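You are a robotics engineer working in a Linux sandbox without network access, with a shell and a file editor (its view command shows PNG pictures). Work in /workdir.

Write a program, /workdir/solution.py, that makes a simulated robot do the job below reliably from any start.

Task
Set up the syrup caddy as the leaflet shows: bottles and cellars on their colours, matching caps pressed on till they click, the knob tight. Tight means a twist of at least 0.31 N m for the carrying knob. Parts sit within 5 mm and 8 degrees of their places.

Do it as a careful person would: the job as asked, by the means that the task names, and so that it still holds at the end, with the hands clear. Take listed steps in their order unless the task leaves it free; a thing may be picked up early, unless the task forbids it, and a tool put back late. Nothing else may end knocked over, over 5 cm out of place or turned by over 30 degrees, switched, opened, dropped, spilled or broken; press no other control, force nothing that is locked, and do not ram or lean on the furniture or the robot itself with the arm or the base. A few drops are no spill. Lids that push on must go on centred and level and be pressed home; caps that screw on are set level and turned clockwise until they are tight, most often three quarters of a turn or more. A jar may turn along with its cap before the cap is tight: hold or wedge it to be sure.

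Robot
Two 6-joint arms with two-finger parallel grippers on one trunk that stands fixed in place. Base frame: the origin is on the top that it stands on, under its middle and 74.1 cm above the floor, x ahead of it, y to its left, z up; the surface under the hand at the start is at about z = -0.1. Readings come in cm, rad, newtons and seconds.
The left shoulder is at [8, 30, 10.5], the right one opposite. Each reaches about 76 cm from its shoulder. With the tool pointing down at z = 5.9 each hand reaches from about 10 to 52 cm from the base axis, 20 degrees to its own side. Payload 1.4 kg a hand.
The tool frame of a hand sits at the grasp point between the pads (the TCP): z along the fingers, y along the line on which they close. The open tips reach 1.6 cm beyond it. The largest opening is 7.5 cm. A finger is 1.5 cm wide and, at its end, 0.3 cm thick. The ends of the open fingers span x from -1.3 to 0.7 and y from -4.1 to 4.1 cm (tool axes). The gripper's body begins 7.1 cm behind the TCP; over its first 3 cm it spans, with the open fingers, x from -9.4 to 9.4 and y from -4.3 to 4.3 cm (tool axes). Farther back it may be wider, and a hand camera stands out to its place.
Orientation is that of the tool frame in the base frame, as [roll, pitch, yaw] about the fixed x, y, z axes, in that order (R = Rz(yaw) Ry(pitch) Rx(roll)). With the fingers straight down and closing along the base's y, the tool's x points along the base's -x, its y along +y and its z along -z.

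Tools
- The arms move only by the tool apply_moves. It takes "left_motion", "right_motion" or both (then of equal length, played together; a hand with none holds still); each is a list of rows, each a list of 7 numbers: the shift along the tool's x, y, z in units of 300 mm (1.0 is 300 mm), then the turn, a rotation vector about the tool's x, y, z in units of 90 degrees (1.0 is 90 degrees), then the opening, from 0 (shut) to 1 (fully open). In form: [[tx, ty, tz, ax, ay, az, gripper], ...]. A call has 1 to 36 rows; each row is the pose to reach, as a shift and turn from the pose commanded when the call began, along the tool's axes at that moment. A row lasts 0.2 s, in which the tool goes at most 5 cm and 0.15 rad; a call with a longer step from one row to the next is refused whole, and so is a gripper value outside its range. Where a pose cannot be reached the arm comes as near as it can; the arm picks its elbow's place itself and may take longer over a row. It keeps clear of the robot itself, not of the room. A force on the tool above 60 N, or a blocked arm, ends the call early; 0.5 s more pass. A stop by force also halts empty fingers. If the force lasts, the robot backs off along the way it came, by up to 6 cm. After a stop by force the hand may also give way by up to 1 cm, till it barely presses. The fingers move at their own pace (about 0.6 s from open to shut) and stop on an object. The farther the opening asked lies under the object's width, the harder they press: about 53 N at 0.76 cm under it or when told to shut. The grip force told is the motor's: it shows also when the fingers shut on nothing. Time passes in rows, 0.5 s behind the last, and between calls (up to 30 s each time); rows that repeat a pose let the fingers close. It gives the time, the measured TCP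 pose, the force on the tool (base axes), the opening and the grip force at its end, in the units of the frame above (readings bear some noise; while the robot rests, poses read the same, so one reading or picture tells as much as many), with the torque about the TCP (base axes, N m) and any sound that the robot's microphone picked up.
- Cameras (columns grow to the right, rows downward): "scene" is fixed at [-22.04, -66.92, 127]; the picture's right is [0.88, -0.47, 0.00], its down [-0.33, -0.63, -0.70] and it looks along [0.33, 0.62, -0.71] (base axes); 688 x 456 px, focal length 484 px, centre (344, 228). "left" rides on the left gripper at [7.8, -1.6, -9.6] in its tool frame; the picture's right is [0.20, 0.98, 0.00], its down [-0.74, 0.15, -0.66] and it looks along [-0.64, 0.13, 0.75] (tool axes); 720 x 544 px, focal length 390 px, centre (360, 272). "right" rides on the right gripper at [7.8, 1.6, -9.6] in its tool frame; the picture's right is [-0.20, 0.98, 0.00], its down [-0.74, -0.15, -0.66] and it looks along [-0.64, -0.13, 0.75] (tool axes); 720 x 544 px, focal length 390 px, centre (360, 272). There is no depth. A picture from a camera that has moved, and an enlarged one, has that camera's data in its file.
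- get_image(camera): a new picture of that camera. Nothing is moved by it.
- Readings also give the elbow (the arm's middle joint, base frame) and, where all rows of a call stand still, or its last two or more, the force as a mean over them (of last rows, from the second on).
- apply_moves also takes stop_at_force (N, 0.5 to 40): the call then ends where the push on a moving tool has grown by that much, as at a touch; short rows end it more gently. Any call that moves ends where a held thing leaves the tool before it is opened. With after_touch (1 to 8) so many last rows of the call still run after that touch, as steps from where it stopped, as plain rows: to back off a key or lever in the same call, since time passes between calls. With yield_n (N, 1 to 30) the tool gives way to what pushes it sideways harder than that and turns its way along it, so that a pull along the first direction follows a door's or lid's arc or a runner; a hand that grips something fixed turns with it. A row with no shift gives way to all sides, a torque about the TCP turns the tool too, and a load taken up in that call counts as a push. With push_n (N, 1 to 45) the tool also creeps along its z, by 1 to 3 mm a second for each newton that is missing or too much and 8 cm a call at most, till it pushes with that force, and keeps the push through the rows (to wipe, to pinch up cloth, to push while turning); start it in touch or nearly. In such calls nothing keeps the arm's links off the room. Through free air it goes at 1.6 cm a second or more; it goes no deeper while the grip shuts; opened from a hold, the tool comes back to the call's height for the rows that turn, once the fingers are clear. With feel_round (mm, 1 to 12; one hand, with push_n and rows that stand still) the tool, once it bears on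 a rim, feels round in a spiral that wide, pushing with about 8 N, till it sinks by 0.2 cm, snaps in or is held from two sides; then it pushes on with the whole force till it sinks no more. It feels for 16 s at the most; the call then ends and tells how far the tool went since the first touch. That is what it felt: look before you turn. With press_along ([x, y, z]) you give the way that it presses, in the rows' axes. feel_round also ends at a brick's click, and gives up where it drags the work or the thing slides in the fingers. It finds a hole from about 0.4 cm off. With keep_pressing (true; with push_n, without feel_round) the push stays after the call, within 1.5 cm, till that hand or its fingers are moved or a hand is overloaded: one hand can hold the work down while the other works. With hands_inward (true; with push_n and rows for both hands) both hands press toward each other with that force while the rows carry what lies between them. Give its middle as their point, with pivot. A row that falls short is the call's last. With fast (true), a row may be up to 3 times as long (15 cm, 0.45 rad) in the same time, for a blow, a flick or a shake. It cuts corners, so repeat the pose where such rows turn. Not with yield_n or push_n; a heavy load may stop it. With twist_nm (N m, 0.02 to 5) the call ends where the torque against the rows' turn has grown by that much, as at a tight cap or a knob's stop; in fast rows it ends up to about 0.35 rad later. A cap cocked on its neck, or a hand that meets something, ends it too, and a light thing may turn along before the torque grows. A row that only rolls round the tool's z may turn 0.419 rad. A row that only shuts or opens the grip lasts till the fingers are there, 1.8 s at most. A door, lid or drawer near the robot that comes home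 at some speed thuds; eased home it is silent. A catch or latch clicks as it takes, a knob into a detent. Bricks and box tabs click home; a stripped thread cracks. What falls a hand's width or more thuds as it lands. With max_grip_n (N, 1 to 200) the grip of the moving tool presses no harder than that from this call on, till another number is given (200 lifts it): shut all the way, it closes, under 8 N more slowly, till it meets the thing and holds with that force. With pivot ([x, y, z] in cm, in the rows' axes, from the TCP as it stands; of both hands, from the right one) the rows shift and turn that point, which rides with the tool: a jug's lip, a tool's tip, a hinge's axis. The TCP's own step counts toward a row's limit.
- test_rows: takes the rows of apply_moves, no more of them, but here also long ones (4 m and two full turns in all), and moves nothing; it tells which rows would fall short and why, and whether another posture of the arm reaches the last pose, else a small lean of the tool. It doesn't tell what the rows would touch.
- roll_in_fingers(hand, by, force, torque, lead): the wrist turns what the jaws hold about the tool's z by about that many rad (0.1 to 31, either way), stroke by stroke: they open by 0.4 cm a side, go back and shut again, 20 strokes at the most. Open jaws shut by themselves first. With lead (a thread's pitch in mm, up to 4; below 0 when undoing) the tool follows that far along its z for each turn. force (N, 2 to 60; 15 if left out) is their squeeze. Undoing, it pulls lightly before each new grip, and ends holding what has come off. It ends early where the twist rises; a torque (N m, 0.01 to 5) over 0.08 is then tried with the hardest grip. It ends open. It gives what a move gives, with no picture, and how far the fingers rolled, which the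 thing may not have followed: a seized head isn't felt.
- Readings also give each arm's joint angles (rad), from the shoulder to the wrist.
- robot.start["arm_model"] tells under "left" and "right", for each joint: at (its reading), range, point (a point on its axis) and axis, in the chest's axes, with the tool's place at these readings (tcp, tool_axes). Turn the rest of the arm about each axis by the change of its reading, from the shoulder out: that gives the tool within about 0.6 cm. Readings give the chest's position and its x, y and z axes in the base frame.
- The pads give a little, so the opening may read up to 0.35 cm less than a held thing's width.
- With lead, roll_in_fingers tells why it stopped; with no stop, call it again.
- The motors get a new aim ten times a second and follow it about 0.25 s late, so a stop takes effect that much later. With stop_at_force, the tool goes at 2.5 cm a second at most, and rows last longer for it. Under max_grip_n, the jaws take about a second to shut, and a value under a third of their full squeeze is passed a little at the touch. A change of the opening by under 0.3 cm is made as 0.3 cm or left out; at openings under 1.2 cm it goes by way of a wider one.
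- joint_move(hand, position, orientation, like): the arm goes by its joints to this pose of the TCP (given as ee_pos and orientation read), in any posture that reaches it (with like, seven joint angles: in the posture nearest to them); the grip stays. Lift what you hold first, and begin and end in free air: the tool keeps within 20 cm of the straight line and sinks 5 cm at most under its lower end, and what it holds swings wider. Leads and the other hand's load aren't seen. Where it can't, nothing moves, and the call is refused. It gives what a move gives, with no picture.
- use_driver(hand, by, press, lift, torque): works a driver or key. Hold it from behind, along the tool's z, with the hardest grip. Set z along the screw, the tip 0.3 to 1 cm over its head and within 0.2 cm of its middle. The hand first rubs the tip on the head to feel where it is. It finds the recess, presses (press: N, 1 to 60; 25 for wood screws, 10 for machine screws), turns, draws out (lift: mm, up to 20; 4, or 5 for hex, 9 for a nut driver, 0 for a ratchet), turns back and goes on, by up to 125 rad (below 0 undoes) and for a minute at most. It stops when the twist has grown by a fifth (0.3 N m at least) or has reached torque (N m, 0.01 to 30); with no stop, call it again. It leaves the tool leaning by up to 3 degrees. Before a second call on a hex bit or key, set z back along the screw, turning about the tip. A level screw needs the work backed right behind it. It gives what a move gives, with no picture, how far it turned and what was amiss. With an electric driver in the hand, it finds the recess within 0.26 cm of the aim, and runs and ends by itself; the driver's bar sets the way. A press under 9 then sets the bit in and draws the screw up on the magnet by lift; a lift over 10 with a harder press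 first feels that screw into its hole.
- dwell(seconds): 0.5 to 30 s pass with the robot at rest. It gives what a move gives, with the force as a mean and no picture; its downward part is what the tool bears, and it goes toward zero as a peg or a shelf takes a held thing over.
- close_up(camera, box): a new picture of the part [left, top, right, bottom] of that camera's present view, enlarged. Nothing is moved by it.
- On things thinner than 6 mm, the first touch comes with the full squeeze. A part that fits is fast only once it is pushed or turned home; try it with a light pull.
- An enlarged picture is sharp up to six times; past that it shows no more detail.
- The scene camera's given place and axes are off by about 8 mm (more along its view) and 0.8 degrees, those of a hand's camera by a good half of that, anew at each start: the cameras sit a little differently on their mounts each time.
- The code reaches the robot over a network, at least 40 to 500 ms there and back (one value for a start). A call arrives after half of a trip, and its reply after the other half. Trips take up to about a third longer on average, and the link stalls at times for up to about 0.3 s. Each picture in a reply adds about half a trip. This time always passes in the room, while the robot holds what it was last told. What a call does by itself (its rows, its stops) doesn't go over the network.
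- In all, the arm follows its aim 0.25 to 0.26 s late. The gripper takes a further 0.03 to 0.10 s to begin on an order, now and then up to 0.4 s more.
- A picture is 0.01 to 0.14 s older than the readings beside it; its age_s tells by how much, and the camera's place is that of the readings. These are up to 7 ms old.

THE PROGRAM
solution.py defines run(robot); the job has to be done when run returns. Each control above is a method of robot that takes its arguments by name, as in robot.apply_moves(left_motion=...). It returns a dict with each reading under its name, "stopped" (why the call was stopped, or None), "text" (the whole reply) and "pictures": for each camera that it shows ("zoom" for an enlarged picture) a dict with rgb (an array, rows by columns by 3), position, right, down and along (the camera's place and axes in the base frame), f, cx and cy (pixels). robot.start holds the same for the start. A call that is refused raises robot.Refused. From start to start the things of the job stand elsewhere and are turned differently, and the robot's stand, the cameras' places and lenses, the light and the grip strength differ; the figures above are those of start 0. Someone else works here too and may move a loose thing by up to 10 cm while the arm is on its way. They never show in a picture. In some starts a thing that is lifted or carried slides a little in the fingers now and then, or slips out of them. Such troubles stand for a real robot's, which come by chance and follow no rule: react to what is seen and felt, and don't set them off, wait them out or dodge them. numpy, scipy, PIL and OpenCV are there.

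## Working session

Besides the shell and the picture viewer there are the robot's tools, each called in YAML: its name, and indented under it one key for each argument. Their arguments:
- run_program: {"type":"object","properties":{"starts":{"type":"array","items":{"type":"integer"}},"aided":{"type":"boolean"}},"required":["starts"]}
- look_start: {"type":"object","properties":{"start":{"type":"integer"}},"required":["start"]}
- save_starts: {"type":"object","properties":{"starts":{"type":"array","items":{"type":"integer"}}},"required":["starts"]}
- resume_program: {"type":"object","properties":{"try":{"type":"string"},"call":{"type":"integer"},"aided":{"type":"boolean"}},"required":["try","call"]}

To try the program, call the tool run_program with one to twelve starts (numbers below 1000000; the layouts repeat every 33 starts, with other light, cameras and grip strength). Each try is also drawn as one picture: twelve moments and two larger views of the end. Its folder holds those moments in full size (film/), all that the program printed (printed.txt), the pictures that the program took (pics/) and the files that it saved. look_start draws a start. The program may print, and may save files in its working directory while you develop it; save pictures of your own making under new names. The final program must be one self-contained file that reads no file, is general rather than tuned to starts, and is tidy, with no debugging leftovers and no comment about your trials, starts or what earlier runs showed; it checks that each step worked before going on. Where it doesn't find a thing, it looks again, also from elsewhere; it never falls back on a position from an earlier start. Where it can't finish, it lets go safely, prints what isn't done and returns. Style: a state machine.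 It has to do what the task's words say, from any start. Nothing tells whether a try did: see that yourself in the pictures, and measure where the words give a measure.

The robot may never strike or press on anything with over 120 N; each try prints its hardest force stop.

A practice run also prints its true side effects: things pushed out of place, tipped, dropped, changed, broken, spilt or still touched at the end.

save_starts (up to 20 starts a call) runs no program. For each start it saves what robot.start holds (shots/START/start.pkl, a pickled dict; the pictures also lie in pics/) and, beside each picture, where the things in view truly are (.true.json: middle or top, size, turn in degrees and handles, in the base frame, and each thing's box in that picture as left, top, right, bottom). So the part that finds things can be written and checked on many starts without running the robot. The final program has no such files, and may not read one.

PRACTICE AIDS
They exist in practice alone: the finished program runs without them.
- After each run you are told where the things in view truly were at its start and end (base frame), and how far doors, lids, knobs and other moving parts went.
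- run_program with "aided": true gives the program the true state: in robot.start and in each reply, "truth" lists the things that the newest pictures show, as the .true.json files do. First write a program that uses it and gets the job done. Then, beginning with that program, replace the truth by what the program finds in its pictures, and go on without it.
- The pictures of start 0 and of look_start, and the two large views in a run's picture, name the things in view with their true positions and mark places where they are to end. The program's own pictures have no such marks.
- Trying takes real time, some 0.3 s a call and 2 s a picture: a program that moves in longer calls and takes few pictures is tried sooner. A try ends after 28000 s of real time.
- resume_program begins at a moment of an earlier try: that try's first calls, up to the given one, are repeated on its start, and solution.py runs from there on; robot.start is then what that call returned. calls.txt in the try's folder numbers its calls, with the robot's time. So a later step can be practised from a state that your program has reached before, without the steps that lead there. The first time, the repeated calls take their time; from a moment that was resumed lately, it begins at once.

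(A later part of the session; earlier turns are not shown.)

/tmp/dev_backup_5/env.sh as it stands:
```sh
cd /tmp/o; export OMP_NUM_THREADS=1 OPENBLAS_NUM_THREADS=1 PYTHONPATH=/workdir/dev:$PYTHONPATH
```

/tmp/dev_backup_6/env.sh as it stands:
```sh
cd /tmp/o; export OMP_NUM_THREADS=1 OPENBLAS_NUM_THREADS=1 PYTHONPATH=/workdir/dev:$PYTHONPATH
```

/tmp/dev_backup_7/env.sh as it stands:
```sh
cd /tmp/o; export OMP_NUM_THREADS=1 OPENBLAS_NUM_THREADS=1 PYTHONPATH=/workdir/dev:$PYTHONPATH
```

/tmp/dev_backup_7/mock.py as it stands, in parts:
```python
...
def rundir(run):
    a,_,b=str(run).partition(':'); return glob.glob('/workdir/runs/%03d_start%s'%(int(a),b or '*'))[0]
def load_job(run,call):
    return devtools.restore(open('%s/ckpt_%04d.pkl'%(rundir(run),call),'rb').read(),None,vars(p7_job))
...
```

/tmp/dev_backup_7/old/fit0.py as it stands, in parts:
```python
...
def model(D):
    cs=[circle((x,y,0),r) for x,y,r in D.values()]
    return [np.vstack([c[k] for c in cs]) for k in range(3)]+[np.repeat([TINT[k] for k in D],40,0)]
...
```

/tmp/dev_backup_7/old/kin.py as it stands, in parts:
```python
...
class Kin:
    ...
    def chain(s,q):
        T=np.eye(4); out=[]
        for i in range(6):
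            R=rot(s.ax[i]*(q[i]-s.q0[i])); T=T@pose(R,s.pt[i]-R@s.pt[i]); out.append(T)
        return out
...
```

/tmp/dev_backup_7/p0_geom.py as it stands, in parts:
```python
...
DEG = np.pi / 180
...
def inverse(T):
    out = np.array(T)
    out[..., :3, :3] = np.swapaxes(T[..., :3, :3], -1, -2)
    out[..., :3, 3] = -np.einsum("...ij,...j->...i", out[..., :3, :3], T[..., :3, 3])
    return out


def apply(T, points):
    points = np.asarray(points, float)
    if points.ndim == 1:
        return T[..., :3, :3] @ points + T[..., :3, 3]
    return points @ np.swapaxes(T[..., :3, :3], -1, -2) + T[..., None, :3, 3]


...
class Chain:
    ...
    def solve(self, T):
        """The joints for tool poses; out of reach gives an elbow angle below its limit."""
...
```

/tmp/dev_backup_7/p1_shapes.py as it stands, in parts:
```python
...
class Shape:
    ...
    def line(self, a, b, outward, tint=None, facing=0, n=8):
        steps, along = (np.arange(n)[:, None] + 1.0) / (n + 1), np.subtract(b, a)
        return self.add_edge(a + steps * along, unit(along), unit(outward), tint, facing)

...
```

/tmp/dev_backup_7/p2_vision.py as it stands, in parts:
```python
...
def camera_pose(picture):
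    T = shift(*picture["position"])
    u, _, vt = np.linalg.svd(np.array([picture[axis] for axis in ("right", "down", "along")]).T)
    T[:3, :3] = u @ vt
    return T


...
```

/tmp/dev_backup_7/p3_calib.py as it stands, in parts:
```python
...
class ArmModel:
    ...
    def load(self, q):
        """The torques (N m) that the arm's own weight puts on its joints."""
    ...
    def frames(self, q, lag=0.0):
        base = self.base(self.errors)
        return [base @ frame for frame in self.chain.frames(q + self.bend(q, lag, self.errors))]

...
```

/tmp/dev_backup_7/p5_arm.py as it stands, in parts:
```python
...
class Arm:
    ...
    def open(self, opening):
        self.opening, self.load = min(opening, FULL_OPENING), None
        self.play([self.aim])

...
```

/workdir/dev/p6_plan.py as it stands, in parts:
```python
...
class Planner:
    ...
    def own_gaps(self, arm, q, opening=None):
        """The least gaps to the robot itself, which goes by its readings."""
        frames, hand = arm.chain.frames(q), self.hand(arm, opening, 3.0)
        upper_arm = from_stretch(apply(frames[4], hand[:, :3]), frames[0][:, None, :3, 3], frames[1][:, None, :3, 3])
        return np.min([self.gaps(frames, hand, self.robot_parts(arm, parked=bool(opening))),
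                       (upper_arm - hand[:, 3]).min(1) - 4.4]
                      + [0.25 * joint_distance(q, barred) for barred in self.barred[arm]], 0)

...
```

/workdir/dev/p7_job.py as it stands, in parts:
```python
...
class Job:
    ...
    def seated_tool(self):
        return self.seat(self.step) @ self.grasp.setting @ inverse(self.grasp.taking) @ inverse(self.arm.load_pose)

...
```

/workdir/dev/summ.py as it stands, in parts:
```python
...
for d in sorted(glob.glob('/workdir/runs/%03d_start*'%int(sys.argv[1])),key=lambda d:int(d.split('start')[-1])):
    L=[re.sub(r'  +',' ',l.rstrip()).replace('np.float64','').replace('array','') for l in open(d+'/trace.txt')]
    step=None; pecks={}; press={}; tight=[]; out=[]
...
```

```bash
cd /workdir; cat dev/p0_geom.py | sed -n '95,190p'; grep -a "would meet" runs/0[234]*/trace.txt | sed 's/out of reach, approached as far as the arm can//' | cut -c1-230 | tail -40
```

```text
def lean_of(T):
    return np.arccos(np.clip(T[2, 2], -1, 1))


def yaw_of(T):
    return np.arctan2(T[1, 0], T[0, 0])


def upright(T, z):
    """The pose stood upright at this height."""
    return shift(T[0, 3], T[1, 3], z) @ turn(2, yaw_of(T))


def from_stretch(points, a, b):
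    """The distances of points from the stretch between a and b."""
    along = np.subtract(b, a)
    share = np.clip(((points - a) * along).sum(-1) / np.maximum((along * along).sum(-1), 1e-9), 0, 1)
    return np.linalg.norm(points - a - share[..., None] * along, axis=-1)


def hand_turn(yaw, tilt):
    """Fingers down, swung forward by tilt towards the heading yaw; they close level."""
    return turn(2, yaw) @ turn(1, np.pi - np.asarray(tilt))


def read_pose(reply, hand):
    T = shift(*reply[hand + "_ee_pos"])
    T[:3, :3] = Rotation.from_euler("xyz", reply[hand + "_orientation"]).as_matrix()
    return T


# -------------------------------------------------------------- kinematics

def joint_distance(a, b):
    return np.linalg.norm((a - b) * JOINT_LEVERS, axis=-1)


class Chain:
    """One arm: base yaw, shoulder, elbow, wrist pitch, wrist yaw and roll."""

    def __init__(self, start, hand):
        model = start["arm_model"][hand]
        at, point = np.array(model["at"]), np.array(model["point"]) + start["chest position"]
        axes = np.array(model["tool_axes"])
        tcp = np.array(model["tcp"]) + start["chest position"]
        self.foot = np.r_[point[0, :2], 0.0]
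        self.shoulder = np.array([np.linalg.norm(point[1, :2] - point[0, :2]), 0.0, point[1, 2]])
        self.upper = np.linalg.norm(point[3] - point[1])
        self.fore = np.linalg.norm(point[4] - point[3])
        self.bend = np.arccos(unit(point[3] - point[1]) @ unit(point[4] - point[3])) - at[3]
        self.wrist = (point[5] - point[4]) @ axes[2]
        self.tool = np.array([(tcp - point[6]) @ axes[0], 0.0, (tcp - point[5]) @ axes[2]])
        span = np.array(model["range"])
        self.high = np.array([2.4, span[1, 1], span[3, 1], span[4, 1], np.ptp(span[5]) / 2, span[6, 1]])
        self.low = np.array([-2.4, span[1, 0], 0.2 - self.bend, span[4, 0], -self.high[4], span[6, 0]])

    def frames(self, q):
        """The frames at the shoulder, elbow, wrist pitch, wrist centre and tool."""
        q = np.moveaxis(np.asarray(q, float), -1, 0)
        shoulder = shift(*self.foot) @ turn(2, q[0]) @ shift(*self.shoulder) @ turn(1, q[1])
        elbow = shoulder @ shift(z=self.upper) @ turn(1, q[2] + self.bend)
        pitch = elbow @ shift(z=self.fore) @ turn(1, q[3] - self.bend)
        centre = pitch @ shift(z=self.wrist) @ turn(0, q[4])
        return shoulder, elbow, pitch, centre, centre @ turn(2, q[5]) @ shift(*self.tool)

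    def forward(self, q):
        return self.frames(q)[-1]

    def solve(self, T):
        """The joints for tool poses; out of reach gives an elbow angle below its limit."""
        centre = apply(T, -self.tool) - self.foot
        yaw = np.arctan2(centre[..., 1], centre[..., 0])
        R = (turn(2, -yaw) @ T)[..., :3, :3]
        pitch = np.arctan2(R[..., 0, 2], R[..., 2, 2]) % (2 * np.pi)
        side = -np.arcsin(np.clip(R[..., 1, 2], -1, 1))
        roll = np.arctan2(R[..., 1, 0], R[..., 1, 1])
        x = np.hypot(centre[..., 0], centre[..., 1]) - self.shoulder[0] - self.wrist * np.sin(pitch)
        z = centre[..., 2] - self.shoulder[2] - self.wrist * np.cos(pitch)
        cosine = (x * x + z * z - self.upper ** 2 - self.fore ** 2) / (2 * self.upper * self.fore)
        fold = np.arccos(np.clip(cosine, -1, 1))
        lift = np.arctan2(x, z) - np.arctan2(self.fore * np.sin(fold), self.upper + self.fore * np.cos(fold))
        elbow = fold - self.bend - np.maximum(cosine - 1, 0)
        return np.stack([yaw, lift, elbow, pitch - lift - fold + self.bend, side, roll], -1)

    def within(self, q, margin):
        return np.clip(q, self.low + margin, self.high - margin)

    def room(self, q):
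        """How far the joints are from their nearest limit."""
        return np.minimum(q - self.low, self.high - q).min(-1)
runs/021_start7/trace.txt:[652|1372|321]    heard ["right hand : row 2 (row 2: the arm would meet the robot's body; short by 0.3 cm and 0.052 rad)"]
runs/021_start9/trace.txt:[569|1418|186]    heard ["left hand : row 10 (row 10: the arm would meet the robot's body; short by 1.0 cm and 0.052 rad)"]
runs/022_start1/trace.txt:[13|9|0] 6 left hand would fall short: row 26, 27, 28, 29, 30, 31, 32, 33, 34, 35, 36 (row 26: the arm would meet the robot's body; short by 0.6 cm and 0.017 rad; no clear posture reaches the last pose fr
runs/022_start1/trace.txt:[15|9|0] 7 right hand would fall short: row 35, 36 (row 35: the arm would meet the robot's body; short by 0.4 cm and 0.017 rad; no clear posture reaches the last pose from here; it does with the tool turn
runs/022_start1/trace.txt:[19|9|0] 10 left hand would fall short: row 24, 25, 26, 27, 28, 29, 30, 31, 32, 33, 34, 35, 36 (row 24: the arm would meet the robot's body; short by 0.5 cm and 0.07 rad; no clear posture reaches the last
runs/023_start4/trace.txt:[71|196|6]    heard ["right hand : row 9 (row 9: the arm would meet the robot's body; short by 1.2 cm and 0.0 rad)"]
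runs/025_start18/trace.txt:[544|986|101]    heard ["right hand : row 7 (row 7: the arm would meet the robot's body; short by 0.5 cm and 0.017 rad)"]
runs/025_start18/trace.txt:[554|1004|102]    heard ["right hand : row 6 (row 6: the arm would meet the robot's body; short by 0.5 cm and 0.017 rad)"]
runs/025_start18/trace.txt:[565|1024|103]    heard ["right hand : row 1 (row 1: the arm would meet the robot's body; short by 0.3 cm and 0.017 rad)"]
runs/025_start18/trace.txt:[576|1043|104]    heard ["right hand : row 2 (row 2: the arm would meet the robot's body; short by 0.4 cm and 0.017 rad)"]
runs/025_start18/trace.txt:[586|1061|105]    heard ["right hand : row 7 (row 7: the arm would meet the robot's body; short by 0.6 cm and 0.035 rad)"]
runs/025_start18/trace.txt:[596|1079|106]    heard ["right hand : row 7 (row 7: the arm would meet the robot's body; short by 0.4 cm and 0.017 rad)"]
runs/025_start18/trace.txt:[607|1098|108]    heard ["right hand : row 2 (row 2: the arm would meet the robot's body; short by 0.6 cm and 0.017 rad)"]
runs/025_start18/trace.txt:[617|1116|109]    heard ["right hand : row 7 (row 7: the arm would meet the robot's body; short by 0.6 cm and 0.035 rad)"]
runs/025_start18/trace.txt:[628|1135|110]    heard ["right hand : row 2 (row 2: the arm would meet the robot's body; short by 0.5 cm and 0.017 rad)"]
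runs/025_start5/trace.txt:[473|956|112]    heard ['right hand : row 7 (row 7: the arm would meet the other arm; short by 0.7 cm and 0.035 rad)']
runs/025_start5/trace.txt:[475|958|112]    heard ['right hand : row 1 (row 1: the arm would meet the other arm; short by 0.6 cm and 0.0 rad)']
runs/025_start5/trace.txt:[477|959|112]    heard ['right hand : row 1 (row 1: the arm would meet the other arm; short by 0.6 cm and 0.0 rad)']
runs/025_start5/trace.txt:[479|961|112]    heard ['right hand : row 1 (row 1: the arm would meet the other arm; short by 0.7 cm and 0.0 rad)']
runs/025_start5/trace.txt:[481|962|113]    heard ['right hand : row 1 (row 1: the arm would meet the other arm; short by 0.6 cm and 0.0 rad)']
runs/025_start5/trace.txt:[483|964|113]    heard ['right hand : row 1 (row 1: the arm would meet the other arm; short by 0.6 cm and 0.0 rad)']
runs/025_start5/trace.txt:[485|966|113]    heard ['right hand : row 1 (row 1: the arm would meet the other arm; short by 0.6 cm and 0.0 rad)']
runs/025_start5/trace.txt:[487|967|113]    heard ['right hand : row 1 (row 1: the arm would meet the other arm; short by 0.6 cm and 0.0 rad)']
runs/025_start5/trace.txt:[489|969|113]    heard ['right hand : row 1 (row 1: the arm would meet the other arm; short by 0.6 cm and 0.0 rad)']
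runs/025_start5/trace.txt:[491|970|113]    heard ['right hand : row 1 (row 1: the arm would meet the other arm; short by 0.6 cm and 0.0 rad)']
runs/025_start5/trace.txt:[493|972|113]    heard ['right hand : row 1 (row 1: the arm would meet the other arm; short by 0.6 cm and 0.0 rad)']
runs/025_start5/trace.txt:[495|974|113]    heard ['right hand : row 1 (row 1: the arm would meet the other arm; short by 0.7 cm and 0.0 rad)']
runs/026_start18/trace.txt:[544|986|1]    heard ["right hand : row 7 (row 7: the arm would meet the robot's body; short by 0.5 cm and 0.017 rad)"]
runs/026_start18/trace.txt:[554|1005|3]    heard ["right hand : row 6 (row 6: the arm would meet the robot's body; short by 0.5 cm and 0.017 rad)"]
runs/026_start18/trace.txt:[565|1025|4]    heard ["right hand : row 1 (row 1: the arm would meet the robot's body; short by 0.3 cm and 0.017 rad)"]
runs/026_start18/trace.txt:[576|1044|6]    heard ["right hand : row 2 (row 2: the arm would meet the robot's body; short by 0.3 cm and 0.017 rad)"]
runs/026_start18/trace.txt:[586|1063|8]    heard ["right hand : row 7 (row 7: the arm would meet the robot's body; short by 0.6 cm and 0.035 rad)"]
runs/026_start18/trace.txt:[596|1082|9]    heard ["right hand : row 7 (row 7: the arm would meet the robot's body; short by 0.3 cm and 0.017 rad)"]
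runs/027_start18/trace.txt:[545|986|0]    heard ["right hand : row 2 (row 2: the arm would meet the robot's body; short by 0.6 cm and 0.017 rad)"]
runs/041_start150/trace.txt:[179|431|104]    heard ["right hand : row 21 (row 21: the arm would meet the robot's body; short by 0.9 cm and 0.035 rad)"]
runs/041_start150/trace.txt:[197|492|111]    heard ["right hand : row 20 (row 20: the arm would meet the robot's body; short by 1.0 cm and 0.052 rad)"]
runs/041_start150/trace.txt:[221|582|124]    heard ["right hand : row 17 (row 17: the arm would meet the robot's body; short by 1.1 cm and 0.035 rad)"]
runs/041_start150/trace.txt:[246|670|135]    heard ["right hand : row 16 (row 16: the arm would meet the robot's body; short by 1.0 cm and 0.035 rad)"]
runs/041_start150/trace.txt:[251|680|135]    heard ["right hand : row 12 (row 12: the arm would meet the robot's body; short by 0.7 cm and 0.017 rad)"]
runs/041_start150/trace.txt:[256|691|136]    heard ["right hand : row 10 (row 10: the arm would meet the robot's body; short by 0.7 cm and 0.017 rad)"]
```

```bash
cd /workdir; ls runs/041_start150 | grep -v -e shot_ -e ckpt_; ls runs/041_start150/film; sed -n '178,182p' runs/041_start150/calls.txt | cut -c1-300; sed -n '/===== pick sign/,$p' runs/041_start142/trace.txt | grep -v -e follow -e ' at ' -e memory -e shot | sed 's/np.float64//g; s/array//g; s/  */ /g' | cut -c1-230 | head -50
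```

```text
calls.txt
film
film.png
pics
printed.txt
solution.py
start.pkl
trace.txt
00_0s.png
01_29s.png
02_58s.png
03_88s.png
04_120s.png
05_175s.png
06_234s.png
07_291s.png
08_366s.png
09_464s.png
10_582s.png
11_693s.png
178 425.3 s apply_moves
179 430.6 s apply_moves
180 433.0 s apply_moves
181 435.1 s apply_moves
182 437.9 s apply_moves
[626|1186|132] ===== pick sign
[626|1186|132] grasp right rank 0 score -0.51 tilt 8 take -0.09 set -0.39 slide 0.0 False
[629|1196|133] hover (79, 0.8607594936708861) [ 0.02 0. -0.04 0. 0. 0. ]
[629|1196|133] review [] 0 0
[631|1198|133] hover (81, 0.8271604938271605) [ 0.02 0.01 -0.02 0. 0. 0. ]
[631|1198|133] review [] 0 0
[632|1200|133] settle [ 7.19 2.92 -3.65] [ 4.66 -3.39 -8.81 28.4 8.48 12.22]
[633|1202|133] settle [ 6.33 2.26 -0.14] [ 6.31 2.37 -13.86 29.07 8.23 13.47]
[633|1202|133] TROUBLE pick something is in the right hand's way [ 25.8 -24.6 -0.5 -89. 0. ]
[633|1202|133] ===== recover sign
[635|1205|134] ===== survey sign
[635|1205|134] ===== next_step sign
[635|1205|134] ===== pick sign
[635|1205|134] grasp right rank 1 score -1.21 tilt 4 take -0.09 set -0.52 slide 0.0 False
[638|1212|134] hover (70, 0.8714285714285714) [-0.03 -0.02 -0.02 0. -0. -0. ]
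[638|1212|134] review [] 0 0
[640|1214|135] hover (60, 0.9833333333333333) [ 0. 0.04 0.01 -0. 0. -0. ]
[640|1214|135] review [] 0 0
[641|1216|135] settle [ 7.05 2.75 -3.61] [ 3.6 -6. -8.42 31.2 11.49 11.09]
[642|1218|135] settle [6.73 1.57 0.25] [ 6.93 -0.03 -14.41 32.54 12.76 13.06]
[642|1218|135] TROUBLE pick something is in the right hand's way [ 25.8 -24.6 -0.5 -89. 0. ]
[642|1218|135] ===== recover sign
[644|1221|135] ===== survey sign
[644|1221|135] ===== next_step sign
[644|1221|135] ===== pick sign
[644|1221|135] grasp right rank 0 score -1.49 tilt 20 take -0.25 set -1.05 slide 0.0 False
[646|1223|136] hover (72, 0.9027777777777778) [ 0.01 0.01 -0. -0. -0. -0. ]
[646|1223|136] review [] 0 0
[648|1225|136] hover (53, 0.9056603773584906) [ 0.01 0.01 -0. -0. -0. -0. ]
[648|1225|136] review [] 0 0
[649|1227|136] settle [ 7.02 2.96 -3.78] [ 4.5 -0.95 -10.25 33.55 6.63 13.43]
[650|1229|136] settle [ 7.26 2.49 -0.72] [ 5.64 3.73 -14.07 34.6 5.61 15.11]
[650|1229|136] TROUBLE pick something is in the right hand's way [ 25.8 -24.6 -0.5 -89. 0. ]
[650|1229|136] ===== recover sign
[652|1231|136] ===== survey sign
[652|1231|136] ===== next_step sign
[652|1231|137] ===== pick sign
[652|1231|137] grasp right rank 2 score -1.67 tilt 28 take -0.06 set -0.29 slide 0.0 False
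[654|1236|137] hover (60, 0.7666666666666667) [ 0.04 -0.01 0.01 0. 0. 0. ]
[654|1236|137] review [] 0 0
[656|1238|137] renewed sign [ 0.24 0.33 -0.01] 0.80
[656|1238|138] hover (66, 0.803030303030303) [-0. 0. 0. -0. 0. -0.]
[656|1238|138] review [] 0 0
[657|1240|138] settle [ 7.05 2.78 -3.81] [ 8.75 -7.95 -14.49 41.47 15.67 10.49]
[658|1243|138] settle [5.96 2.72 0.5 ] [ 12.72 1.77 -20.01 38.67 18.44 12.43]
[658|1243|138] TROUBLE pick something is in the right hand's way [ 25.8 -24.6 -0.5 -89. 0. ]
[658|1243|138] ===== recover sign
[660|1245|138] ===== survey sign
[660|1245|138] ===== next_step sign
[660|1245|138] ===== pick sign
```

```bash
cd /workdir; grep -a -n -e heard -e TROUBLE -e ' grasp ' runs/041_start142/trace.txt | cut -c1-260 | head -50; echo; grep -a -n -e heard -e TROUBLE -e ' grasp ' runs/041_start140/trace.txt | cut -c1-260 | head -50
```

```text
71:[55|137|39] grasp left rank 1 score -2.26 tilt 16 take -1.10 set -0.55 slide 5.7 False
103:[75|198|42] grasp right rank 0 score -0.53 tilt 12 take -0.04 set -0.46 slide 2.6 False
138:[97|237|45] grasp left rank 0 score -0.47 tilt 0 take -0.02 set -0.27 slide 0.0 False
172:[116|270|49] grasp left rank 1 score -0.72 tilt 16 take -0.04 set -0.07 slide 0.0 False
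206:[135|300|52] grasp left rank 0 score -0.28 tilt 16 take -0.01 set -0.16 slide 0.0 False
240:[155|332|55] grasp right rank 0 score -0.35 tilt 16 take -0.18 set -0.07 slide 0.0 False
312:[292|594|58]    heard ["right hand out of reach, approached as far as the arm can: row 1 (row 1: the arm can't take that pose from this posture; short by 0.0 cm and 0.052 rad)"]
319:[301|608|58]    heard ["right hand out of reach, approached as far as the arm can: row 1 (row 1: the arm can't take that pose from this posture; short by 0.0 cm and 0.07 rad)"]
324:[308|621|58]    heard ["right hand out of reach, approached as far as the arm can: row 1 (row 1: the arm can't take that pose from this posture; short by 0.0 cm and 0.07 rad)"]
329:[315|634|58]    heard ["right hand out of reach, approached as far as the arm can: row 1 (row 1: the arm can't take that pose from this posture; short by 0.0 cm and 0.052 rad)"]
336:[324|648|59]    heard ["right hand out of reach, approached as far as the arm can: row 1 (row 1: the arm can't take that pose from this posture; short by 0.0 cm and 0.052 rad)"]
345:[338|674|59]    heard ["right hand out of reach, approached as far as the arm can: row 1 (row 1: the arm can't take that pose from this posture; short by 0.0 cm and 0.07 rad)"]
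348:[342|680|59] TROUBLE screw the fingers did not get the knob [ 25.3   4.4  12.3 -34.    0. ]
359:[352|702|66] grasp left rank 0 score -0.23 tilt 16 take -0.03 set -0.09 slide 0.0 False
414:[421|818|76] grasp left rank 0 score -0.34 tilt 12 take -0.04 set -0.27 slide 0.0 False
445:[438|853|79] grasp left rank 0 score -0.19 tilt 8 take -0.09 set -0.06 slide 0.0 False
477:[457|886|84] grasp left rank 0 score -0.65 tilt 36 take -0.00 set -0.18 slide 0.0 False
509:[477|921|89] grasp left rank 0 score -0.28 tilt 8 take -0.02 set -0.22 slide 0.0 False
554:[507|971|96] grasp left rank 0 score -0.65 tilt 8 take -0.40 set -0.21 slide 0.0 False
591:[535|1022|100]    heard ['heard: snap']
601:[539|1026|105] grasp left rank 0 score -0.51 tilt 8 take -0.32 set -0.16 slide 0.0 False
608:[543|1038|106] TROUBLE pick things are not where they were [ 39.5  26.   -0.5 -87.    0. ]
620:[552|1057|113] grasp left rank 0 score -0.75 tilt 12 take -0.43 set -0.28 slide 0.0 False
651:[572|1097|117]    heard ['heard: snap']
661:[576|1102|120] grasp left rank 0 score -0.63 tilt 8 take -0.40 set -0.20 slide 0.0 False
691:[597|1139|123]    heard ['heard: snap']
701:[601|1144|127] grasp left rank 0 score -0.51 tilt 8 take -0.32 set -0.16 slide 0.0 False
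731:[622|1181|131]    heard ['heard: snap']
741:[626|1186|132] grasp right rank 0 score -0.51 tilt 8 take -0.09 set -0.39 slide 0.0 False
750:[633|1202|133] TROUBLE pick something is in the right hand's way [ 25.8 -24.6  -0.5 -89.    0. ]
757:[635|1205|134] grasp right rank 1 score -1.21 tilt 4 take -0.09 set -0.52 slide 0.0 False
766:[642|1218|135] TROUBLE pick something is in the right hand's way [ 25.8 -24.6  -0.5 -89.    0. ]
773:[644|1221|135] grasp right rank 0 score -1.49 tilt 20 take -0.25 set -1.05 slide 0.0 False
782:[650|1229|136] TROUBLE pick something is in the right hand's way [ 25.8 -24.6  -0.5 -89.    0. ]
789:[652|1231|137] grasp right rank 2 score -1.67 tilt 28 take -0.06 set -0.29 slide 0.0 False
799:[658|1243|138] TROUBLE pick something is in the right hand's way [ 25.8 -24.6  -0.5 -89.    0. ]
806:[660|1245|138] grasp right rank 1 score -2.08 tilt 0 take -0.20 set -1.20 slide 0.0 False
816:[666|1256|139] TROUBLE pick something is in the right hand's way [ 25.8 -24.6  -0.5 -89.    0. ]
823:[668|1258|140] grasp right rank 0 score -2.34 tilt 28 take -0.54 set -1.48 slide 0.0 False
832:[674|1268|141] TROUBLE pick something is in the right hand's way [ 25.8 -24.6  -0.5 -89.    0. ]
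839:[676|1270|142] grasp right rank 0 score -2.88 tilt 4 take -0.70 set -2.07 slide 0.0 False
848:[683|1285|143] TROUBLE pick something is in the right hand's way [ 25.8 -24.6  -0.5 -89.    0. ]
855:[685|1287|144] grasp right rank 2 score -2.96 tilt 52 take -0.75 set -0.46 slide 0.0 False
863:[689|1294|144] TROUBLE pick things are not where they were [ 26.1 -24.6  -0.5 -89.    6. ]
869:[695|1310|146]    heard ['right hand out of reach, approached as far as the arm can: row 11 (row 11: joint 6 at its end (1 is at the shoulder); short by 0.8 cm and 0.122 rad)']
870:[696|1315|146] TROUBLE survey the right arm fell short [ 26.1 -24.6  -0.5 -89.    6. ]

73:[57|138|39] grasp left rank 0 score -1.03 tilt 24 take -0.18 set -0.60 slide 5.7 False
109:[80|204|42] grasp right rank 0 score -0.97 tilt 32 take -0.23 set -0.34 slide 2.6 False
144:[102|242|46] grasp left rank 1 score -0.71 tilt 16 take -0.02 set -0.09 slide 0.0 False
178:[122|274|49] grasp left rank 0 score -0.62 tilt 4 take -0.00 set -0.51 slide 0.0 False
211:[140|301|52] grasp left rank 0 score -0.38 tilt 20 take -0.01 set -0.19 slide 0.0 False
245:[160|330|54] grasp right rank 0 score -0.84 tilt 32 take -0.33 set -0.12 slide 0.0 False
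393:[408|782|66] grasp left rank 0 score -0.40 tilt 8 take -0.04 set -0.33 slide 0.0 False
425:[428|814|70] grasp left rank 0 score -0.40 tilt 0 take -0.14 set -0.08 slide 0.0 False
457:[448|852|75] grasp left rank 0 score -0.73 tilt 12 take -0.05 set -0.64 slide 0.0 False
470:[459|874|76] TROUBLE line_up row 3 steps farther than a row can; nothing moved [  45.3    7.9    4.6 -148.     6. ]
481:[463|881|77] TROUBLE line_up something is in the left hand's way [  47.9    6.1    3.7 -149.     6. ]
497:[478|934|90] TROUBLE line_up something is in the left hand's way [  47.     6.5    4.1 -149.     4. ]
502:[483|944|92] grasp left rank 0 score -0.30 tilt 8 take -0.00 set -0.26 slide 0.0 False
509:[489|955|92]    heard ['stopped in row 5 (left hand): the held thing left the tool; the commanded pose is now the measured one']
510:[489|955|92] TROUBLE pick stopped in row 5 (left hand): the held thing left the tool; the commanded pose is now the measured one [ 43.8  27.1   0.1 -75.    0. ]
522:[499|977|98] grasp left rank 1 score -0.75 tilt 12 take -0.00 set -0.21 slide 0.0 False
553:[517|1012|103] grasp left rank 1 score -1.16 tilt 16 take -0.00 set -0.55 slide 0.0 False
585:[536|1044|109] grasp left rank 0 score -0.58 tilt 12 take -0.34 set -0.21 slide 0.0 False
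615:[558|1080|113]    heard ['heard: snap']
625:[562|1085|116] grasp left rank 0 score -0.56 tilt 12 take -0.34 set -0.18 slide 0.0 False
655:[583|1120|119]    heard ['heard: snap']
665:[587|1124|124] grasp left rank 1 score -1.25 tilt 16 take -0.47 set -0.17 slide 0.0 False
695:[608|1166|129]    heard ['heard: snap']
705:[612|1170|132] grasp left rank 0 score -0.65 tilt 8 take -0.39 set -0.22 slide 0.0 False
736:[635|1211|137]    heard ['heard: snap']
746:[639|1216|138] grasp right rank 0 score -1.47 tilt 32 take -0.24 set -0.84 slide 0.0 False
```

```bash
cd /workdir; sed -n '285,358p' runs/041_start142/trace.txt | grep -v -e '\] shot' | sed 's/np.float64//g; s/array//g; s/  */ /g' | cut -c1-200; sed -n '288,296p' runs/041_start142/calls.txt; grep -a "from this posture" runs/*/trace.txt | grep -av 041_start142 | cut -c1-230 | tail -20
```

```text
[221|455|58] centre 121 0.80 [-0.11 -0.02] [ 0.12 -0.06] -0.01 [ 25.97 3.69 -0.9 -171. 0. ]
[224|461|58] stroke True 0.50 [0. 0.03 0.56] 0.08 [0.1 1.4 5.3] 3.50
[228|470|58] stroke True 0.47 [-0.1 0.01 0.54] 0.04 [0.1 1.1 2.7] 3.50
[232|479|58] stroke True 0.45 [-0.1 0.06 0.57] 0.08 [0.8 1.1 3.3] 3.50
[235|484|58] centre 121 0.79 [-0.1 -0.01] [ 0.22 -0.06] 0.00 [ 25.87 3.69 -0.9 -171. 0. ]
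[238|489|58] stroke True 0.43 [ 0.03 -0.01 0.54] 0.05 [-0.4 0.8 1.9] 3.50
[242|498|58] stroke True 0.41 [-0.06 0.12 0.48] 0.06 [-2.3 -3. 0.1] 3.50
[246|506|58] stroke True 0.39 [-0.11 -0.01 0.48] 0.06 [0.4 0.3 2.5] 3.50
[249|511|58] centre 120 0.80 [-0.1 0.02] [ 0.12 -0.02] 0.01 [ 25.77 3.69 -0.9 -171. 0. ]
[252|516|58] stroke True 0.37 [-0.12 0. 0.4 ] 0.04 [-0.5 -0.7 0.3] 3.50
[256|525|58] stroke True 0.35 [ 0.03 -0.04 0.39] 0.09 [-2. -4.2 0.1] 3.50
[260|534|58] stroke True 0.33 [-0.06 0.03 0.37] 0.05 [0.1 1.1 4.6] 3.50
[263|538|58] centre 121 0.82 [-0.08 -0.02] [ 0.22 -0.06] 0.00 [ 25.67 3.69 -0.9 -171. 0. ]
[266|544|58] stroke True 0.31 [-0.06 0.02 0.37] 0.02 [-1.5 -0.5 1.7] 3.46
[270|552|58] stroke True 0.29 [-0.1 -0.02 0.33] 0.05 [-0.1 -1.6 1.6] 3.46
[274|560|58] stroke True 0.27 [-0.03 -0.04 0.35] 0.07 [-0.6 -0.5 4.7] 3.46
[277|565|58] centre 121 0.77 [-0.14 -0. ] [0.06 0.01] -0.00 [ 25.47 3.69 -0.9 -171. 0. ]
[280|570|58] stroke True 0.25 [-0.06 0.01 0.31] 0.05 [-0.4 0.6 4.1] 3.46
[284|580|58] stroke True 0.22 [-0.01 -0.06 0.28] 0.03 [-0.5 2. 4.6] 3.43
[288|588|58] stroke True 0.20 [-0.21 0.03 0.24] -0.04 [0.2 0.6 4.7] 3.43
[289|589|58] stroke True 0.20 [-0.2 0.04 0.2 ] -0.01 [0.7 0.1 4.1] 3.43
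[290|591|58] stroke True 0.20 [-0.24 0.01 0.23] 0.06 [-0.2 0.2 6.1] 3.43
[291|593|58] stroke True 0.20 [-0.2 -0.01 0.2 ] 0.00 [0.3 1. 7.2] 3.43
[292|594|58] heard ["right hand out of reach, approached as far as the arm can: row 1 (row 1: the arm can't take that pose from this posture; short by 0.0 cm and 0.052 rad)"]
[294|597|58] centre 120 0.80 [-0.1 0.01] [0.15 0.08] 0.00 [ 25.37 3.69 -0.9 -171. 0. ]
[297|602|58] stroke True 0.18 [-0.14 -0.05 0.19] 0.05 [1.4 1.9 7.1] 3.43
[298|603|58] stroke True 0.18 [-0.12 -0.05 0.14] 0.08 [-1.9 0.4 1.9] 3.43
[299|605|58] stroke True 0.18 [-0.09 -0.09 0.14] 0.06 [-3.1 -1.2 2.8] 3.43
[300|607|58] stroke True 0.18 [-0.1 -0.1 0.13] 0.05 [-0.8 1.8 5.7] 3.43
[301|608|58] heard ["right hand out of reach, approached as far as the arm can: row 1 (row 1: the arm can't take that pose from this posture; short by 0.0 cm and 0.07 rad)"]
[304|614|58] stroke True 0.16 [-0.14 -0.09 0.19] 0.07 [-0.9 0.1 5. ] 3.50
[305|616|58] stroke True 0.16 [-0.14 -0.09 0.14] 0.07 [-0.8 0.9 1.9] 3.46
[306|618|58] stroke True 0.16 [-0.14 -0.1 0.13] 0.07 [-1.3 1. 3.3] 3.43
[307|620|58] stroke True 0.16 [-0.15 -0.13 0.09] 0.02 [-2.6 1.2 2.3] 3.40
[308|621|58] heard ["right hand out of reach, approached as far as the arm can: row 1 (row 1: the arm can't take that pose from this posture; short by 0.0 cm and 0.07 rad)"]
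[311|628|58] stroke True 0.14 [-0.19 -0.07 0.2 ] 0.05 [-3.1 0.7 2.7] 3.53
[312|630|58] stroke True 0.14 [-0.19 -0.11 0.15] 0.04 [-1.5 -0.5 4.5] 3.50
[313|631|58] stroke True 0.14 [-0.22 -0.14 0.08] 0.04 [-1.8 -1.2 2.5] 3.46
[314|633|58] stroke True 0.14 [-0.19 -0.14 0.01] 0.09 [-3.7 -0.1 3. ] 3.40
[315|634|58] heard ["right hand out of reach, approached as far as the arm can: row 1 (row 1: the arm can't take that pose from this posture; short by 0.0 cm and 0.052 rad)"]
[317|638|59] centre 121 0.69 [-0.21 0.04] [0.21 0.15] -0.01 [ 25.27 3.69 -0.9 -171. 0. ]
[320|642|59] stroke True 0.12 [-0.05 -0.2 0.07] 0.08 [-2.1 -0.3 3.5] 3.60
[321|644|59] stroke True 0.12 [-0.04 -0.27 0.05] 0.07 [-3.9 1. 6.5] 3.56
[322|645|59] stroke True 0.12 [-0.05 -0.29 0.08] 0.11 [-2.5 3.1 6.4] 3.50
[323|647|59] stroke True 0.12 [-0.05 -0.21 -0.13] 0.05 [-1.4 1.8 3.1] 3.40
[324|648|59] heard ["right hand out of reach, approached as far as the arm can: row 1 (row 1: the arm can't take that pose from this posture; short by 0.0 cm and 0.052 rad)"]
[327|655|59] stroke True 0.10 [-0.03 0.08 0.15] 0.08 [-2.8 2.5 2.7] 3.63
[328|657|59] stroke True 0.10 [ 0.18 -0.2 0.29] 0.05 [-3.5 1. 4.9] 3.60
[329|658|59] stroke True 0.10 [ 0.19 -0.21 0.2 ] 0.04 [-2.4 1.3 2.6] 3.56
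[330|660|59] stroke True 0.10 [ 0.15 0.06 -0.02] 0.05 [0.7 3.1 1.6] 3.46
[334|667|59] stroke True 0.08 [0.03 0.05 0.15] 0.08 [-3.8 1.4 1.8] 3.66
[335|669|59] stroke True 0.08 [0.13 0.26 0.05] 0.09 [-3.4 2.3 3.5] 3.60
[336|671|59] stroke True 0.08 [ 0.09 0.19 -0.07] 0.07 [-2.6 0.5 2.5] 3.53
[337|672|59] stroke True 0.08 [ 0.03 0.35 -0.23] 0.07 [-0.3 2.6 1.9] 3.46
[338|674|59] heard ["right hand out of reach, approached as far as the arm can: row 1 (row 1: the arm can't take that pose from this posture; short by 0.0 cm and 0.07 rad)"]
[340|677|59] centre 113 0.74 [0.1 0.73] [0.56 0.98] 0.04 [ 25.44 4.4 -0.9 -176. 0. ]
[342|680|59] TROUBLE screw the fingers did not get the knob [ 25.3 4.4 12.3 -34. 0. ]
[342|680|59] ===== recover knob
[344|682|59] ===== survey knob
[344|682|59] memory 323.40
[352|702|65] find caddy [(0.97, [25.3, 4.3])]
[352|702|65] assembly [25.3 4.33] -175.52 [ 25.24 4.4 -0.9 -176. 0. ]
[352|702|65] ===== next_step knob
[352|702|65] ===== pick knob
288 587.6 s apply_moves
289 589.4 s apply_moves
290 591.0 s apply_moves
291 592.7 s apply_moves
292 594.1 s apply_moves
293 597.2 s apply_moves
294 597.3 s get_image
295 598.3 s apply_moves
296 599.7 s apply_moves
runs/037_start100/trace.txt:[294|580|66]    heard ["right hand out of reach, approached as far as the arm can: row 1 (row 1: the arm can't take that pose from this posture; short by 0.0 cm and 0.07 rad)"]
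runs/037_start100/trace.txt:[303|593|66]    heard ["right hand out of reach, approached as far as the arm can: row 1 (row 1: the arm can't take that pose from this posture; short by 0.0 cm and 0.07 rad)"]
runs/037_start100/trace.txt:[310|606|66]    heard ["right hand out of reach, approached as far as the arm can: row 1 (row 1: the arm can't take that pose from this posture; short by 0.0 cm and 0.07 rad)"]
runs/037_start100/trace.txt:[317|618|66]    heard ["right hand out of reach, approached as far as the arm can: row 1 (row 1: the arm can't take that pose from this posture; short by 0.0 cm and 0.07 rad)"]
runs/037_start100/trace.txt:[333|643|66]    heard ["right hand out of reach, approached as far as the arm can: row 1 (row 1: the arm can't take that pose from this posture; short by 0.0 cm and 0.07 rad)"]
runs/037_start117/trace.txt:[453|908|100]    heard ["right hand out of reach, approached as far as the arm can: row 18 (row 18: the arm can't take that pose from this posture; short by 0.6 cm and 0.0 rad)"]
runs/041_start133/trace.txt:[318|636|70]    heard ["right hand out of reach, approached as far as the arm can: row 1 (row 1: the arm can't take that pose from this posture; short by 0.0 cm and 0.07 rad)"]
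runs/041_start147/trace.txt:[318|709|61]    heard ["right hand out of reach, approached as far as the arm can: row 1 (row 1: the arm can't take that pose from this posture; short by 0.0 cm and 0.087 rad)"]
```

```bash
cd /workdir; sed -n '457,503p' runs/041_start140/trace.txt | grep -v -e '\] shot' -e follow| sed 's/np.float64//g; s/array//g; s/  */ /g' | cut -c1-220; . dev/env.sh; cat > lagstat.py <<'E'
from mock import *
import sys
for d in sorted(glob.glob('/workdir/runs/041_start*')):
    run='41:'+d.split('start')[-1]; last=sorted(glob.glob(d+'/ckpt_*'))[-1]; job,_=load_job(run,int(last[-8:-4])); out={}
    for f in sorted(glob.glob(d+'/shot_*')):
        r=pickle.load(open(f,'rb')); m=job.scene.calibration.models[r['hand']]
        q=m.chain.solve(camera_pose(r['pic'])@inverse(m.mount)); out.setdefault((r['hand'][0],(r['load'] or '-').split()[-1][:3]),[]).append(np.abs(r['aim']-q).max()/DEG)
    print(run,{''.join(k):round(float(max(v)),1) for k,v in out.items()})
E
python lagstat.py
```

```text
[448|852|75] grasp left rank 0 score -0.73 tilt 12 take -0.05 set -0.64 slide 0.0 False
[451|861|75] hover (102, 0.9041394335511982) [-0.03 0.01 -0.01 -0. -0. -0. ]
[451|861|75] review [] 0 0
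[452|863|75] settle [ 0.07 -0.14 0.35] [ 0.1 0.45 0.14 -0.16 -0.03 0.17]
[453|864|75] settle [-0.15 0.16 -0.14] [-0.2 0.39 -0.11 -0.08 -0.38 -0.26]
[455|868|75] gripped 4.34 4.60 29.20 [-0.01 0.09 -0.08]
[456|870|75] ===== line_up red bottle
[458|874|76] in hand (96, 0.43, ([ 0.27, 0.1 , 0.02, 0.25, -1.63, 0.01])) (93, 1.0, ([ 0.03, 0.13, 0.04, -0.14, -6.5 , -0.05])) [ 45.3 7.9 4.6 -148. 6. ]
[458|874|76] review [] 145 0.80
[458|874|76] settle [ 0.77 -0.02 0.1 ] [-0.13 0.29 -0.24 0.13 0.23 -0.02]
[459|874|76] TROUBLE line_up row 3 steps farther than a row can; nothing moved [ 45.3 7.9 4.6 -148. 6. ]
[459|874|76] ===== recover red bottle
[460|876|76] ===== survey red bottle
[460|876|76] memory 334.49
[460|876|76] ===== line_up red bottle
[462|878|76] in hand (93, 1.03, ([-0.01, 0. , -0.06, -0.35, 2.31, -0.04])) (93, 1.0, ([-0.01, 0. , -0.06, -0.32, 2.44, -0.19])) [ 48. 6. 3.7 -149. 5. ]
[462|878|77] review [] 25 1.00
[462|878|77] settle [ 3.44 -1.73 -0.76] [-0.02 3.65 2.9 -1.15 -0.26 0.14]
[463|881|77] settle [ 3.42 -1.68 -0.86] [ 0. 3.12 1.61 3.31 0.19 -0.13]
[463|881|77] TROUBLE line_up something is in the left hand's way [ 47.9 6.1 3.7 -149. 6. ]
[463|881|77] ===== recover red bottle
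[464|882|77] ===== survey red bottle
[464|882|77] memory 334.49
[474|912|87] find caddy [(0.74, [38.5, 8.5])]
[474|912|87] assembly [38.54 8.48] 19.23 [38.46 8.44 -0.3 19. 0. ]
[474|912|89] ===== line_up red bottle
[477|931|90] in hand (93, 1.03, ([ 0. , 0. , -0. , 0.02, 0.13, -0. ])) (93, 1.02, ([0. , 0. , 0. , 0.02, 0.15, 0.01])) [ 47. 6.5 4.5 -148. 5. ]
[477|931|90] review [] 78 0.86
[477|931|90] settle [ 2.47 -1.28 0.16] [-0.05 0.39 -0.53 0.23 -0.09 0.28]
[478|934|90] settle [ 2.48 -1.14 -0.33] [-0.15 0.25 -1.15 0.68 -0.05 -0.1 ]
[478|934|90] TROUBLE line_up something is in the left hand's way [ 47. 6.5 4.1 -149. 4. ]
[478|934|90] ===== recover red bottle
[479|934|90] ===== set_down red bottle
[483|944|91] ===== next_step red bottle
[483|944|91] ===== pick yellow bottle
[483|944|92] grasp left rank 0 score -0.30 tilt 8 take -0.00 set -0.26 slide 0.0 False
41:132 {'l-': 1.1, 'r-': 0.9, 'rspa': 0.7, 'rpla': 0.5, 'lcel': 0.8, 'lspa': 0.7, 'rkno': 0.6, 'lbot': 0.5, 'lcap': 0.5, 'rsig': 0.6}
41:133 {'l-': 1.1, 'r-': 7.3, 'lspa': 0.9, 'rpla': 0.6, 'lcel': 0.5, 'rspa': 0.4, 'rkno': 0.8, 'lbot': 0.7, 'lcap': 0.5, 'lsig': 0.7}
41:134 {'l-': 1.6, 'r-': 1.8, 'lspa': 0.8, 'rpla': 0.6, 'lcel': 0.4, 'rspa': 0.7, 'lkno': 0.4, 'lbot': 1.0, 'lcap': 1.1, 'rsig': 0.5}
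41:137 {'l-': 0.9, 'r-': 1.2, 'lspa': 0.6, 'lpla': 0.6, 'lcel': 0.7, 'rkno': 1.1, 'lbot': 0.7, 'lcap': 0.7, 'rsig': 0.6}
41:140 {'l-': 1.3, 'r-': 1.4, 'lspa': 0.6, 'rpla': 0.7, 'lcel': 0.8, 'rkno': 0.5, 'lbot': 4.5, 'lcap': 0.9, 'rsig': 0.8}
41:142 {'l-': 1.4, 'r-': 50.2, 'lspa': 0.4, 'rpla': 0.8, 'lcel': 0.6, 'rkno': 0.8, 'lbot': 0.6, 'lcap': 0.7}
41:143 {'l-': 0.9, 'r-': 1.2, 'rspa': 0.5, 'rpla': 0.5, 'lcel': 0.5, 'lspa': 0.8, 'lkno': 0.6, 'lbot': 0.8, 'lcap': 0.7, 'rsig': 0.3}
41:145 {'l-': 1.2, 'r-': 2.0, 'rspa': 0.8, 'rpla': 1.3, 'lcel': 0.5, 'rkno': 0.5, 'lbot': 0.9, 'lcap': 0.8, 'rcap': 0.5, 'rsig': 0.4}
41:147 {'l-': 1.3, 'r-': 10.9, 'lspa': 0.7, 'rpla': 0.7, 'lcel': 0.6, 'rspa': 1.0, 'rkno': 0.7, 'lbot': 0.9, 'lcap': 0.9, 'rsig': 11.4}
41:148 {'l-': 1.3, 'r-': 1.4, 'lspa': 0.4, 'rpla': 0.7, 'lcel': 0.9, 'rspa': 1.4, 'rkno': 0.6, 'lbot': 0.7, 'lcap': 0.8, 'rsig': 1.7}
41:150 {'l-': 1.6, 'r-': 2.9, 'rspa': 0.3, 'rpla': 0.5, 'rcel': 0.5}
41:151 {'l-': 2.0, 'r-': 0.8, 'lspa': 0.6, 'rpla': 0.6, 'rcel': 0.7, 'lcel': 0.6, 'rkno': 1.1, 'lbot': 0.7, 'lcap': 1.7, 'rsig': 0.4}
```

```bash
cd /workdir; sed -n '1,75p' dev/p3_calib.py; . dev/env.sh; cat > b150.py <<'E'
from mock import *
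job,label=load_job('41:140',456); a=job.arm; q=a.line(job.seated_tool(),4,0); print('140',q/DEG,(q[:,2]+a.chain.bend))
last=sorted(glob.glob(rundir('41:150')+'/ckpt_*'))[-1]; job,label=load_job('41:150',int(last[-8:-4])); a=job.arms[1]; P=job.planner
B=np.array(P.barred[a]); P.barred[a]=[]
print(a.chain.foot,a.chain.low/DEG,a.chain.high/DEG)
for q in B:
    F=a.chain.frames(q); print(q/DEG,'own',P.own_gaps(a,q[None]),'tool',F[4][:3,3]-a.chain.foot,'cam',apply(F[4],a.model.mount[:3,3])-a.chain.foot,'sh',F[0][:3,3]-a.chain.foot,'el',F[1][:3,3]-a.chain.foot,'pitch',F[2][:3,3]-a.chain.foot)
print('goal',a.line(job.spot@inverse(a.load_pose),3,0)/DEG)
E
python b150.py
```

```text
from p2_vision import *  # DEV


# ------------------------------------------------------------- calibration

class ArmModel:
    """Where an arm's tool and camera truly are for given motor readings; z = 0 is the table top."""

    # Joint offsets, camera mount, stand, sag per N m and play: what to expect, and how surely.
    USUAL = np.r_[np.zeros(14), 0.6, np.r_[0, -0.8, 0, 0.05, 0.11, 0.22, 1.1, -0.08, 0, 0, 0, -0.04, -0.03] * DEG]
    DOUBT = np.r_[np.r_[0.5, 0.5, 0.8, 3.0, 1.5, 3.0] * DEG, [0.6] * 3, [0.45 * DEG] * 3,
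                  0.15, 0.15, 0.6, [0.45 * DEG] * 3, np.r_[0.03, 0.05, 0.12, 0.35, [0.03] * 6] * DEG]

    def __init__(self, start, hand):
        self.chain = Chain(start, hand)
        self.mount = inverse(read_pose(start, hand)) @ camera_pose(start["pictures"][hand])
        self.home = self.chain.solve(read_pose(start, hand))
        self.errors = self.USUAL.copy()

    def load(self, q):
        """The torques (N m) that the arm's own weight puts on its joints."""
        frames = self.chain.frames(q)
        at = [frame[..., :3, 3] for frame in frames]
        centres = [(at[k] + at[k + 1]) / 2 for k in range(3)] + [at[3], apply(frames[4], (-3.6, 0, -9))]
        torque = np.zeros(np.shape(q))
        for k, axis in enumerate((1, 1, 1, 0)):
            for mass, centre in zip((1.5, 1.0, 0.47, 0.4, 0.6)[k:], centres[k:]):
                torque[..., k + 1] += (np.cross(centre - at[k], -0.0981 * mass * UP) * frames[k][..., :3, axis]).sum(-1)
        return torque

    def bend(self, q, lag, errors):
        """How far the joints truly are from their readings."""
        sag = np.zeros(errors.shape[:-1] + (6,))
        sag[..., 1:5] = errors[..., 18:22]
        return errors[..., :6] + sag * self.load(q) + errors[..., 22:28] * np.tanh(lag / 0.002)

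    def base(self, errors):
        """Carries the bent arm's frames into the table's; the tool's place reads about true where it starts."""
        read, bent = (self.chain.forward(self.home + off)[..., :3, 3] for off in (0, self.bend(self.home, 0.0, errors)))
        return shift(*read) @ from_vector(errors[..., 12:18]) @ shift(*-bent.T)

    def frames(self, q, lag=0.0):
        base = self.base(self.errors)
        return [base @ frame for frame in self.chain.frames(q + self.bend(q, lag, self.errors))]

    def tool(self, q, lag=0.0):
        return self.frames(q, lag)[-1]

    def eye(self):
        """The camera in the tool frame."""
        return self.mount @ from_vector(self.errors[6:12])

    def joints_for(self, T):
        """The readings at which the tool is truly at T."""
        true = self.chain.solve(inverse(self.base(self.errors)) @ T)
        return true - self.bend(true - self.errors[:6], 0.0, self.errors)

    def room(self, q):
        """How far both the readings and the true joints are from their limits."""
        true = self.chain.solve(shift(z=-self.errors[14]) @ self.tool(q))
        return np.minimum(self.chain.room(q), self.chain.room(true))

    def cameras(self, q, lag):
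        """The camera's poses at these readings, and how they move with each of the errors."""
        errors = self.errors + np.vstack([np.zeros(28), 1e-5 * np.eye(28)])
        q, lag = q[:, None], lag[:, None]
        poses = (self.base(errors) @ self.chain.forward(q + self.bend(q, lag, errors))
                 @ self.mount @ from_vector(errors[:, 6:12]))
        return poses[:, 0], small_vector(inverse(poses[:, :1]) @ poses[:, 1:]).swapaxes(1, 2) / 1e-5


class Landmark:
    """The place of a thing for as long as it rests."""

    def __init__(self, pose, covariance):
140 [[-29.01  43.78  45.37  80.87   3.    10.22]
 [-29.02  43.07  48.46  78.48   2.99  10.21]
 [-29.03  42.53  51.24  76.24   2.99  10.19]
 [-29.05  42.13  53.77  74.11   2.99  10.18]
 [-29.06  41.83  56.1   72.08   2.99  10.17]
 [-29.07  41.64  58.25  70.12   2.98  10.16]] [0.55 0.61 0.65 0.7  0.74 0.78]
[  5.99 -30.     0.  ] [-137.51  -88.     25.21  -88.    -88.   -118.  ] [137.51 118.   175.    88.    88.   118.  ]
[-36.79 -66.47 160.23  25.     0.17   1.97] own [1.05] tool [ 17.35 -12.85   9.99] cam [ 8.72 -4.08  7.71] sh [ 1.6  -1.2  10.49] el [-17.78  13.3   21.03] pitch [ 2.11 -1.58 25.41]
[-37.75 -58.06 154.57  28.61  -6.49   5.9 ] own [0.91] tool [ 18.53 -11.4   10.32] cam [ 9.47 -2.79  9.64] sh [ 1.58 -1.22 10.49] el [-16.13  12.49  24.46] pitch [ 3.65 -2.83 27.64]
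[-34.42 -58.1  153.45  29.52   2.43   6.37] own [0.87] tool [ 17.83 -12.48  10.79] cam [ 9.39 -3.28  9.89] sh [ 1.65 -1.13 10.49] el [-16.84  11.54  24.44] pitch [ 3.75 -2.57 28.12]
[-32.49 -53.54 150.81  33.29   0.56   7.94] own [0.59] tool [ 18.17 -11.04  10.08] cam [ 9.33 -2.19 10.5 ] sh [ 1.69 -1.07 10.49] el [-16.22  10.33  26.18] pitch [ 4.92 -3.13 29.03]
[-32.8  -51.61 156.65  25.74   3.1   -6.06] own [0.67] tool [ 17.61 -12.97   7.34] cam [ 7.8  -5.2   7.48] sh [ 1.68 -1.08 10.49] el [-15.71  10.13  26.88] pitch [ 5.49 -3.54 26.32]
[-38.55 -56.69 148.91  33.12   1.34   1.75] own [0.39] tool [ 16.82 -13.73  12.54] cam [ 8.44 -4.48 11.64] sh [ 1.56 -1.25 10.49] el [-15.69  12.5   24.99] pitch [ 3.64 -2.9  30.03]
goal [[-35.87 -58.73 156.78  29.8    0.65   1.52]
 [-35.92 -58.98 158.51  28.32   0.62   1.48]
 [-35.97 -59.16 160.23  26.77   0.58   1.45]
 [-36.02 -59.27 161.95  25.16   0.54   1.42]
 [-36.07 -59.29 163.65  23.48   0.5    1.39]]
```

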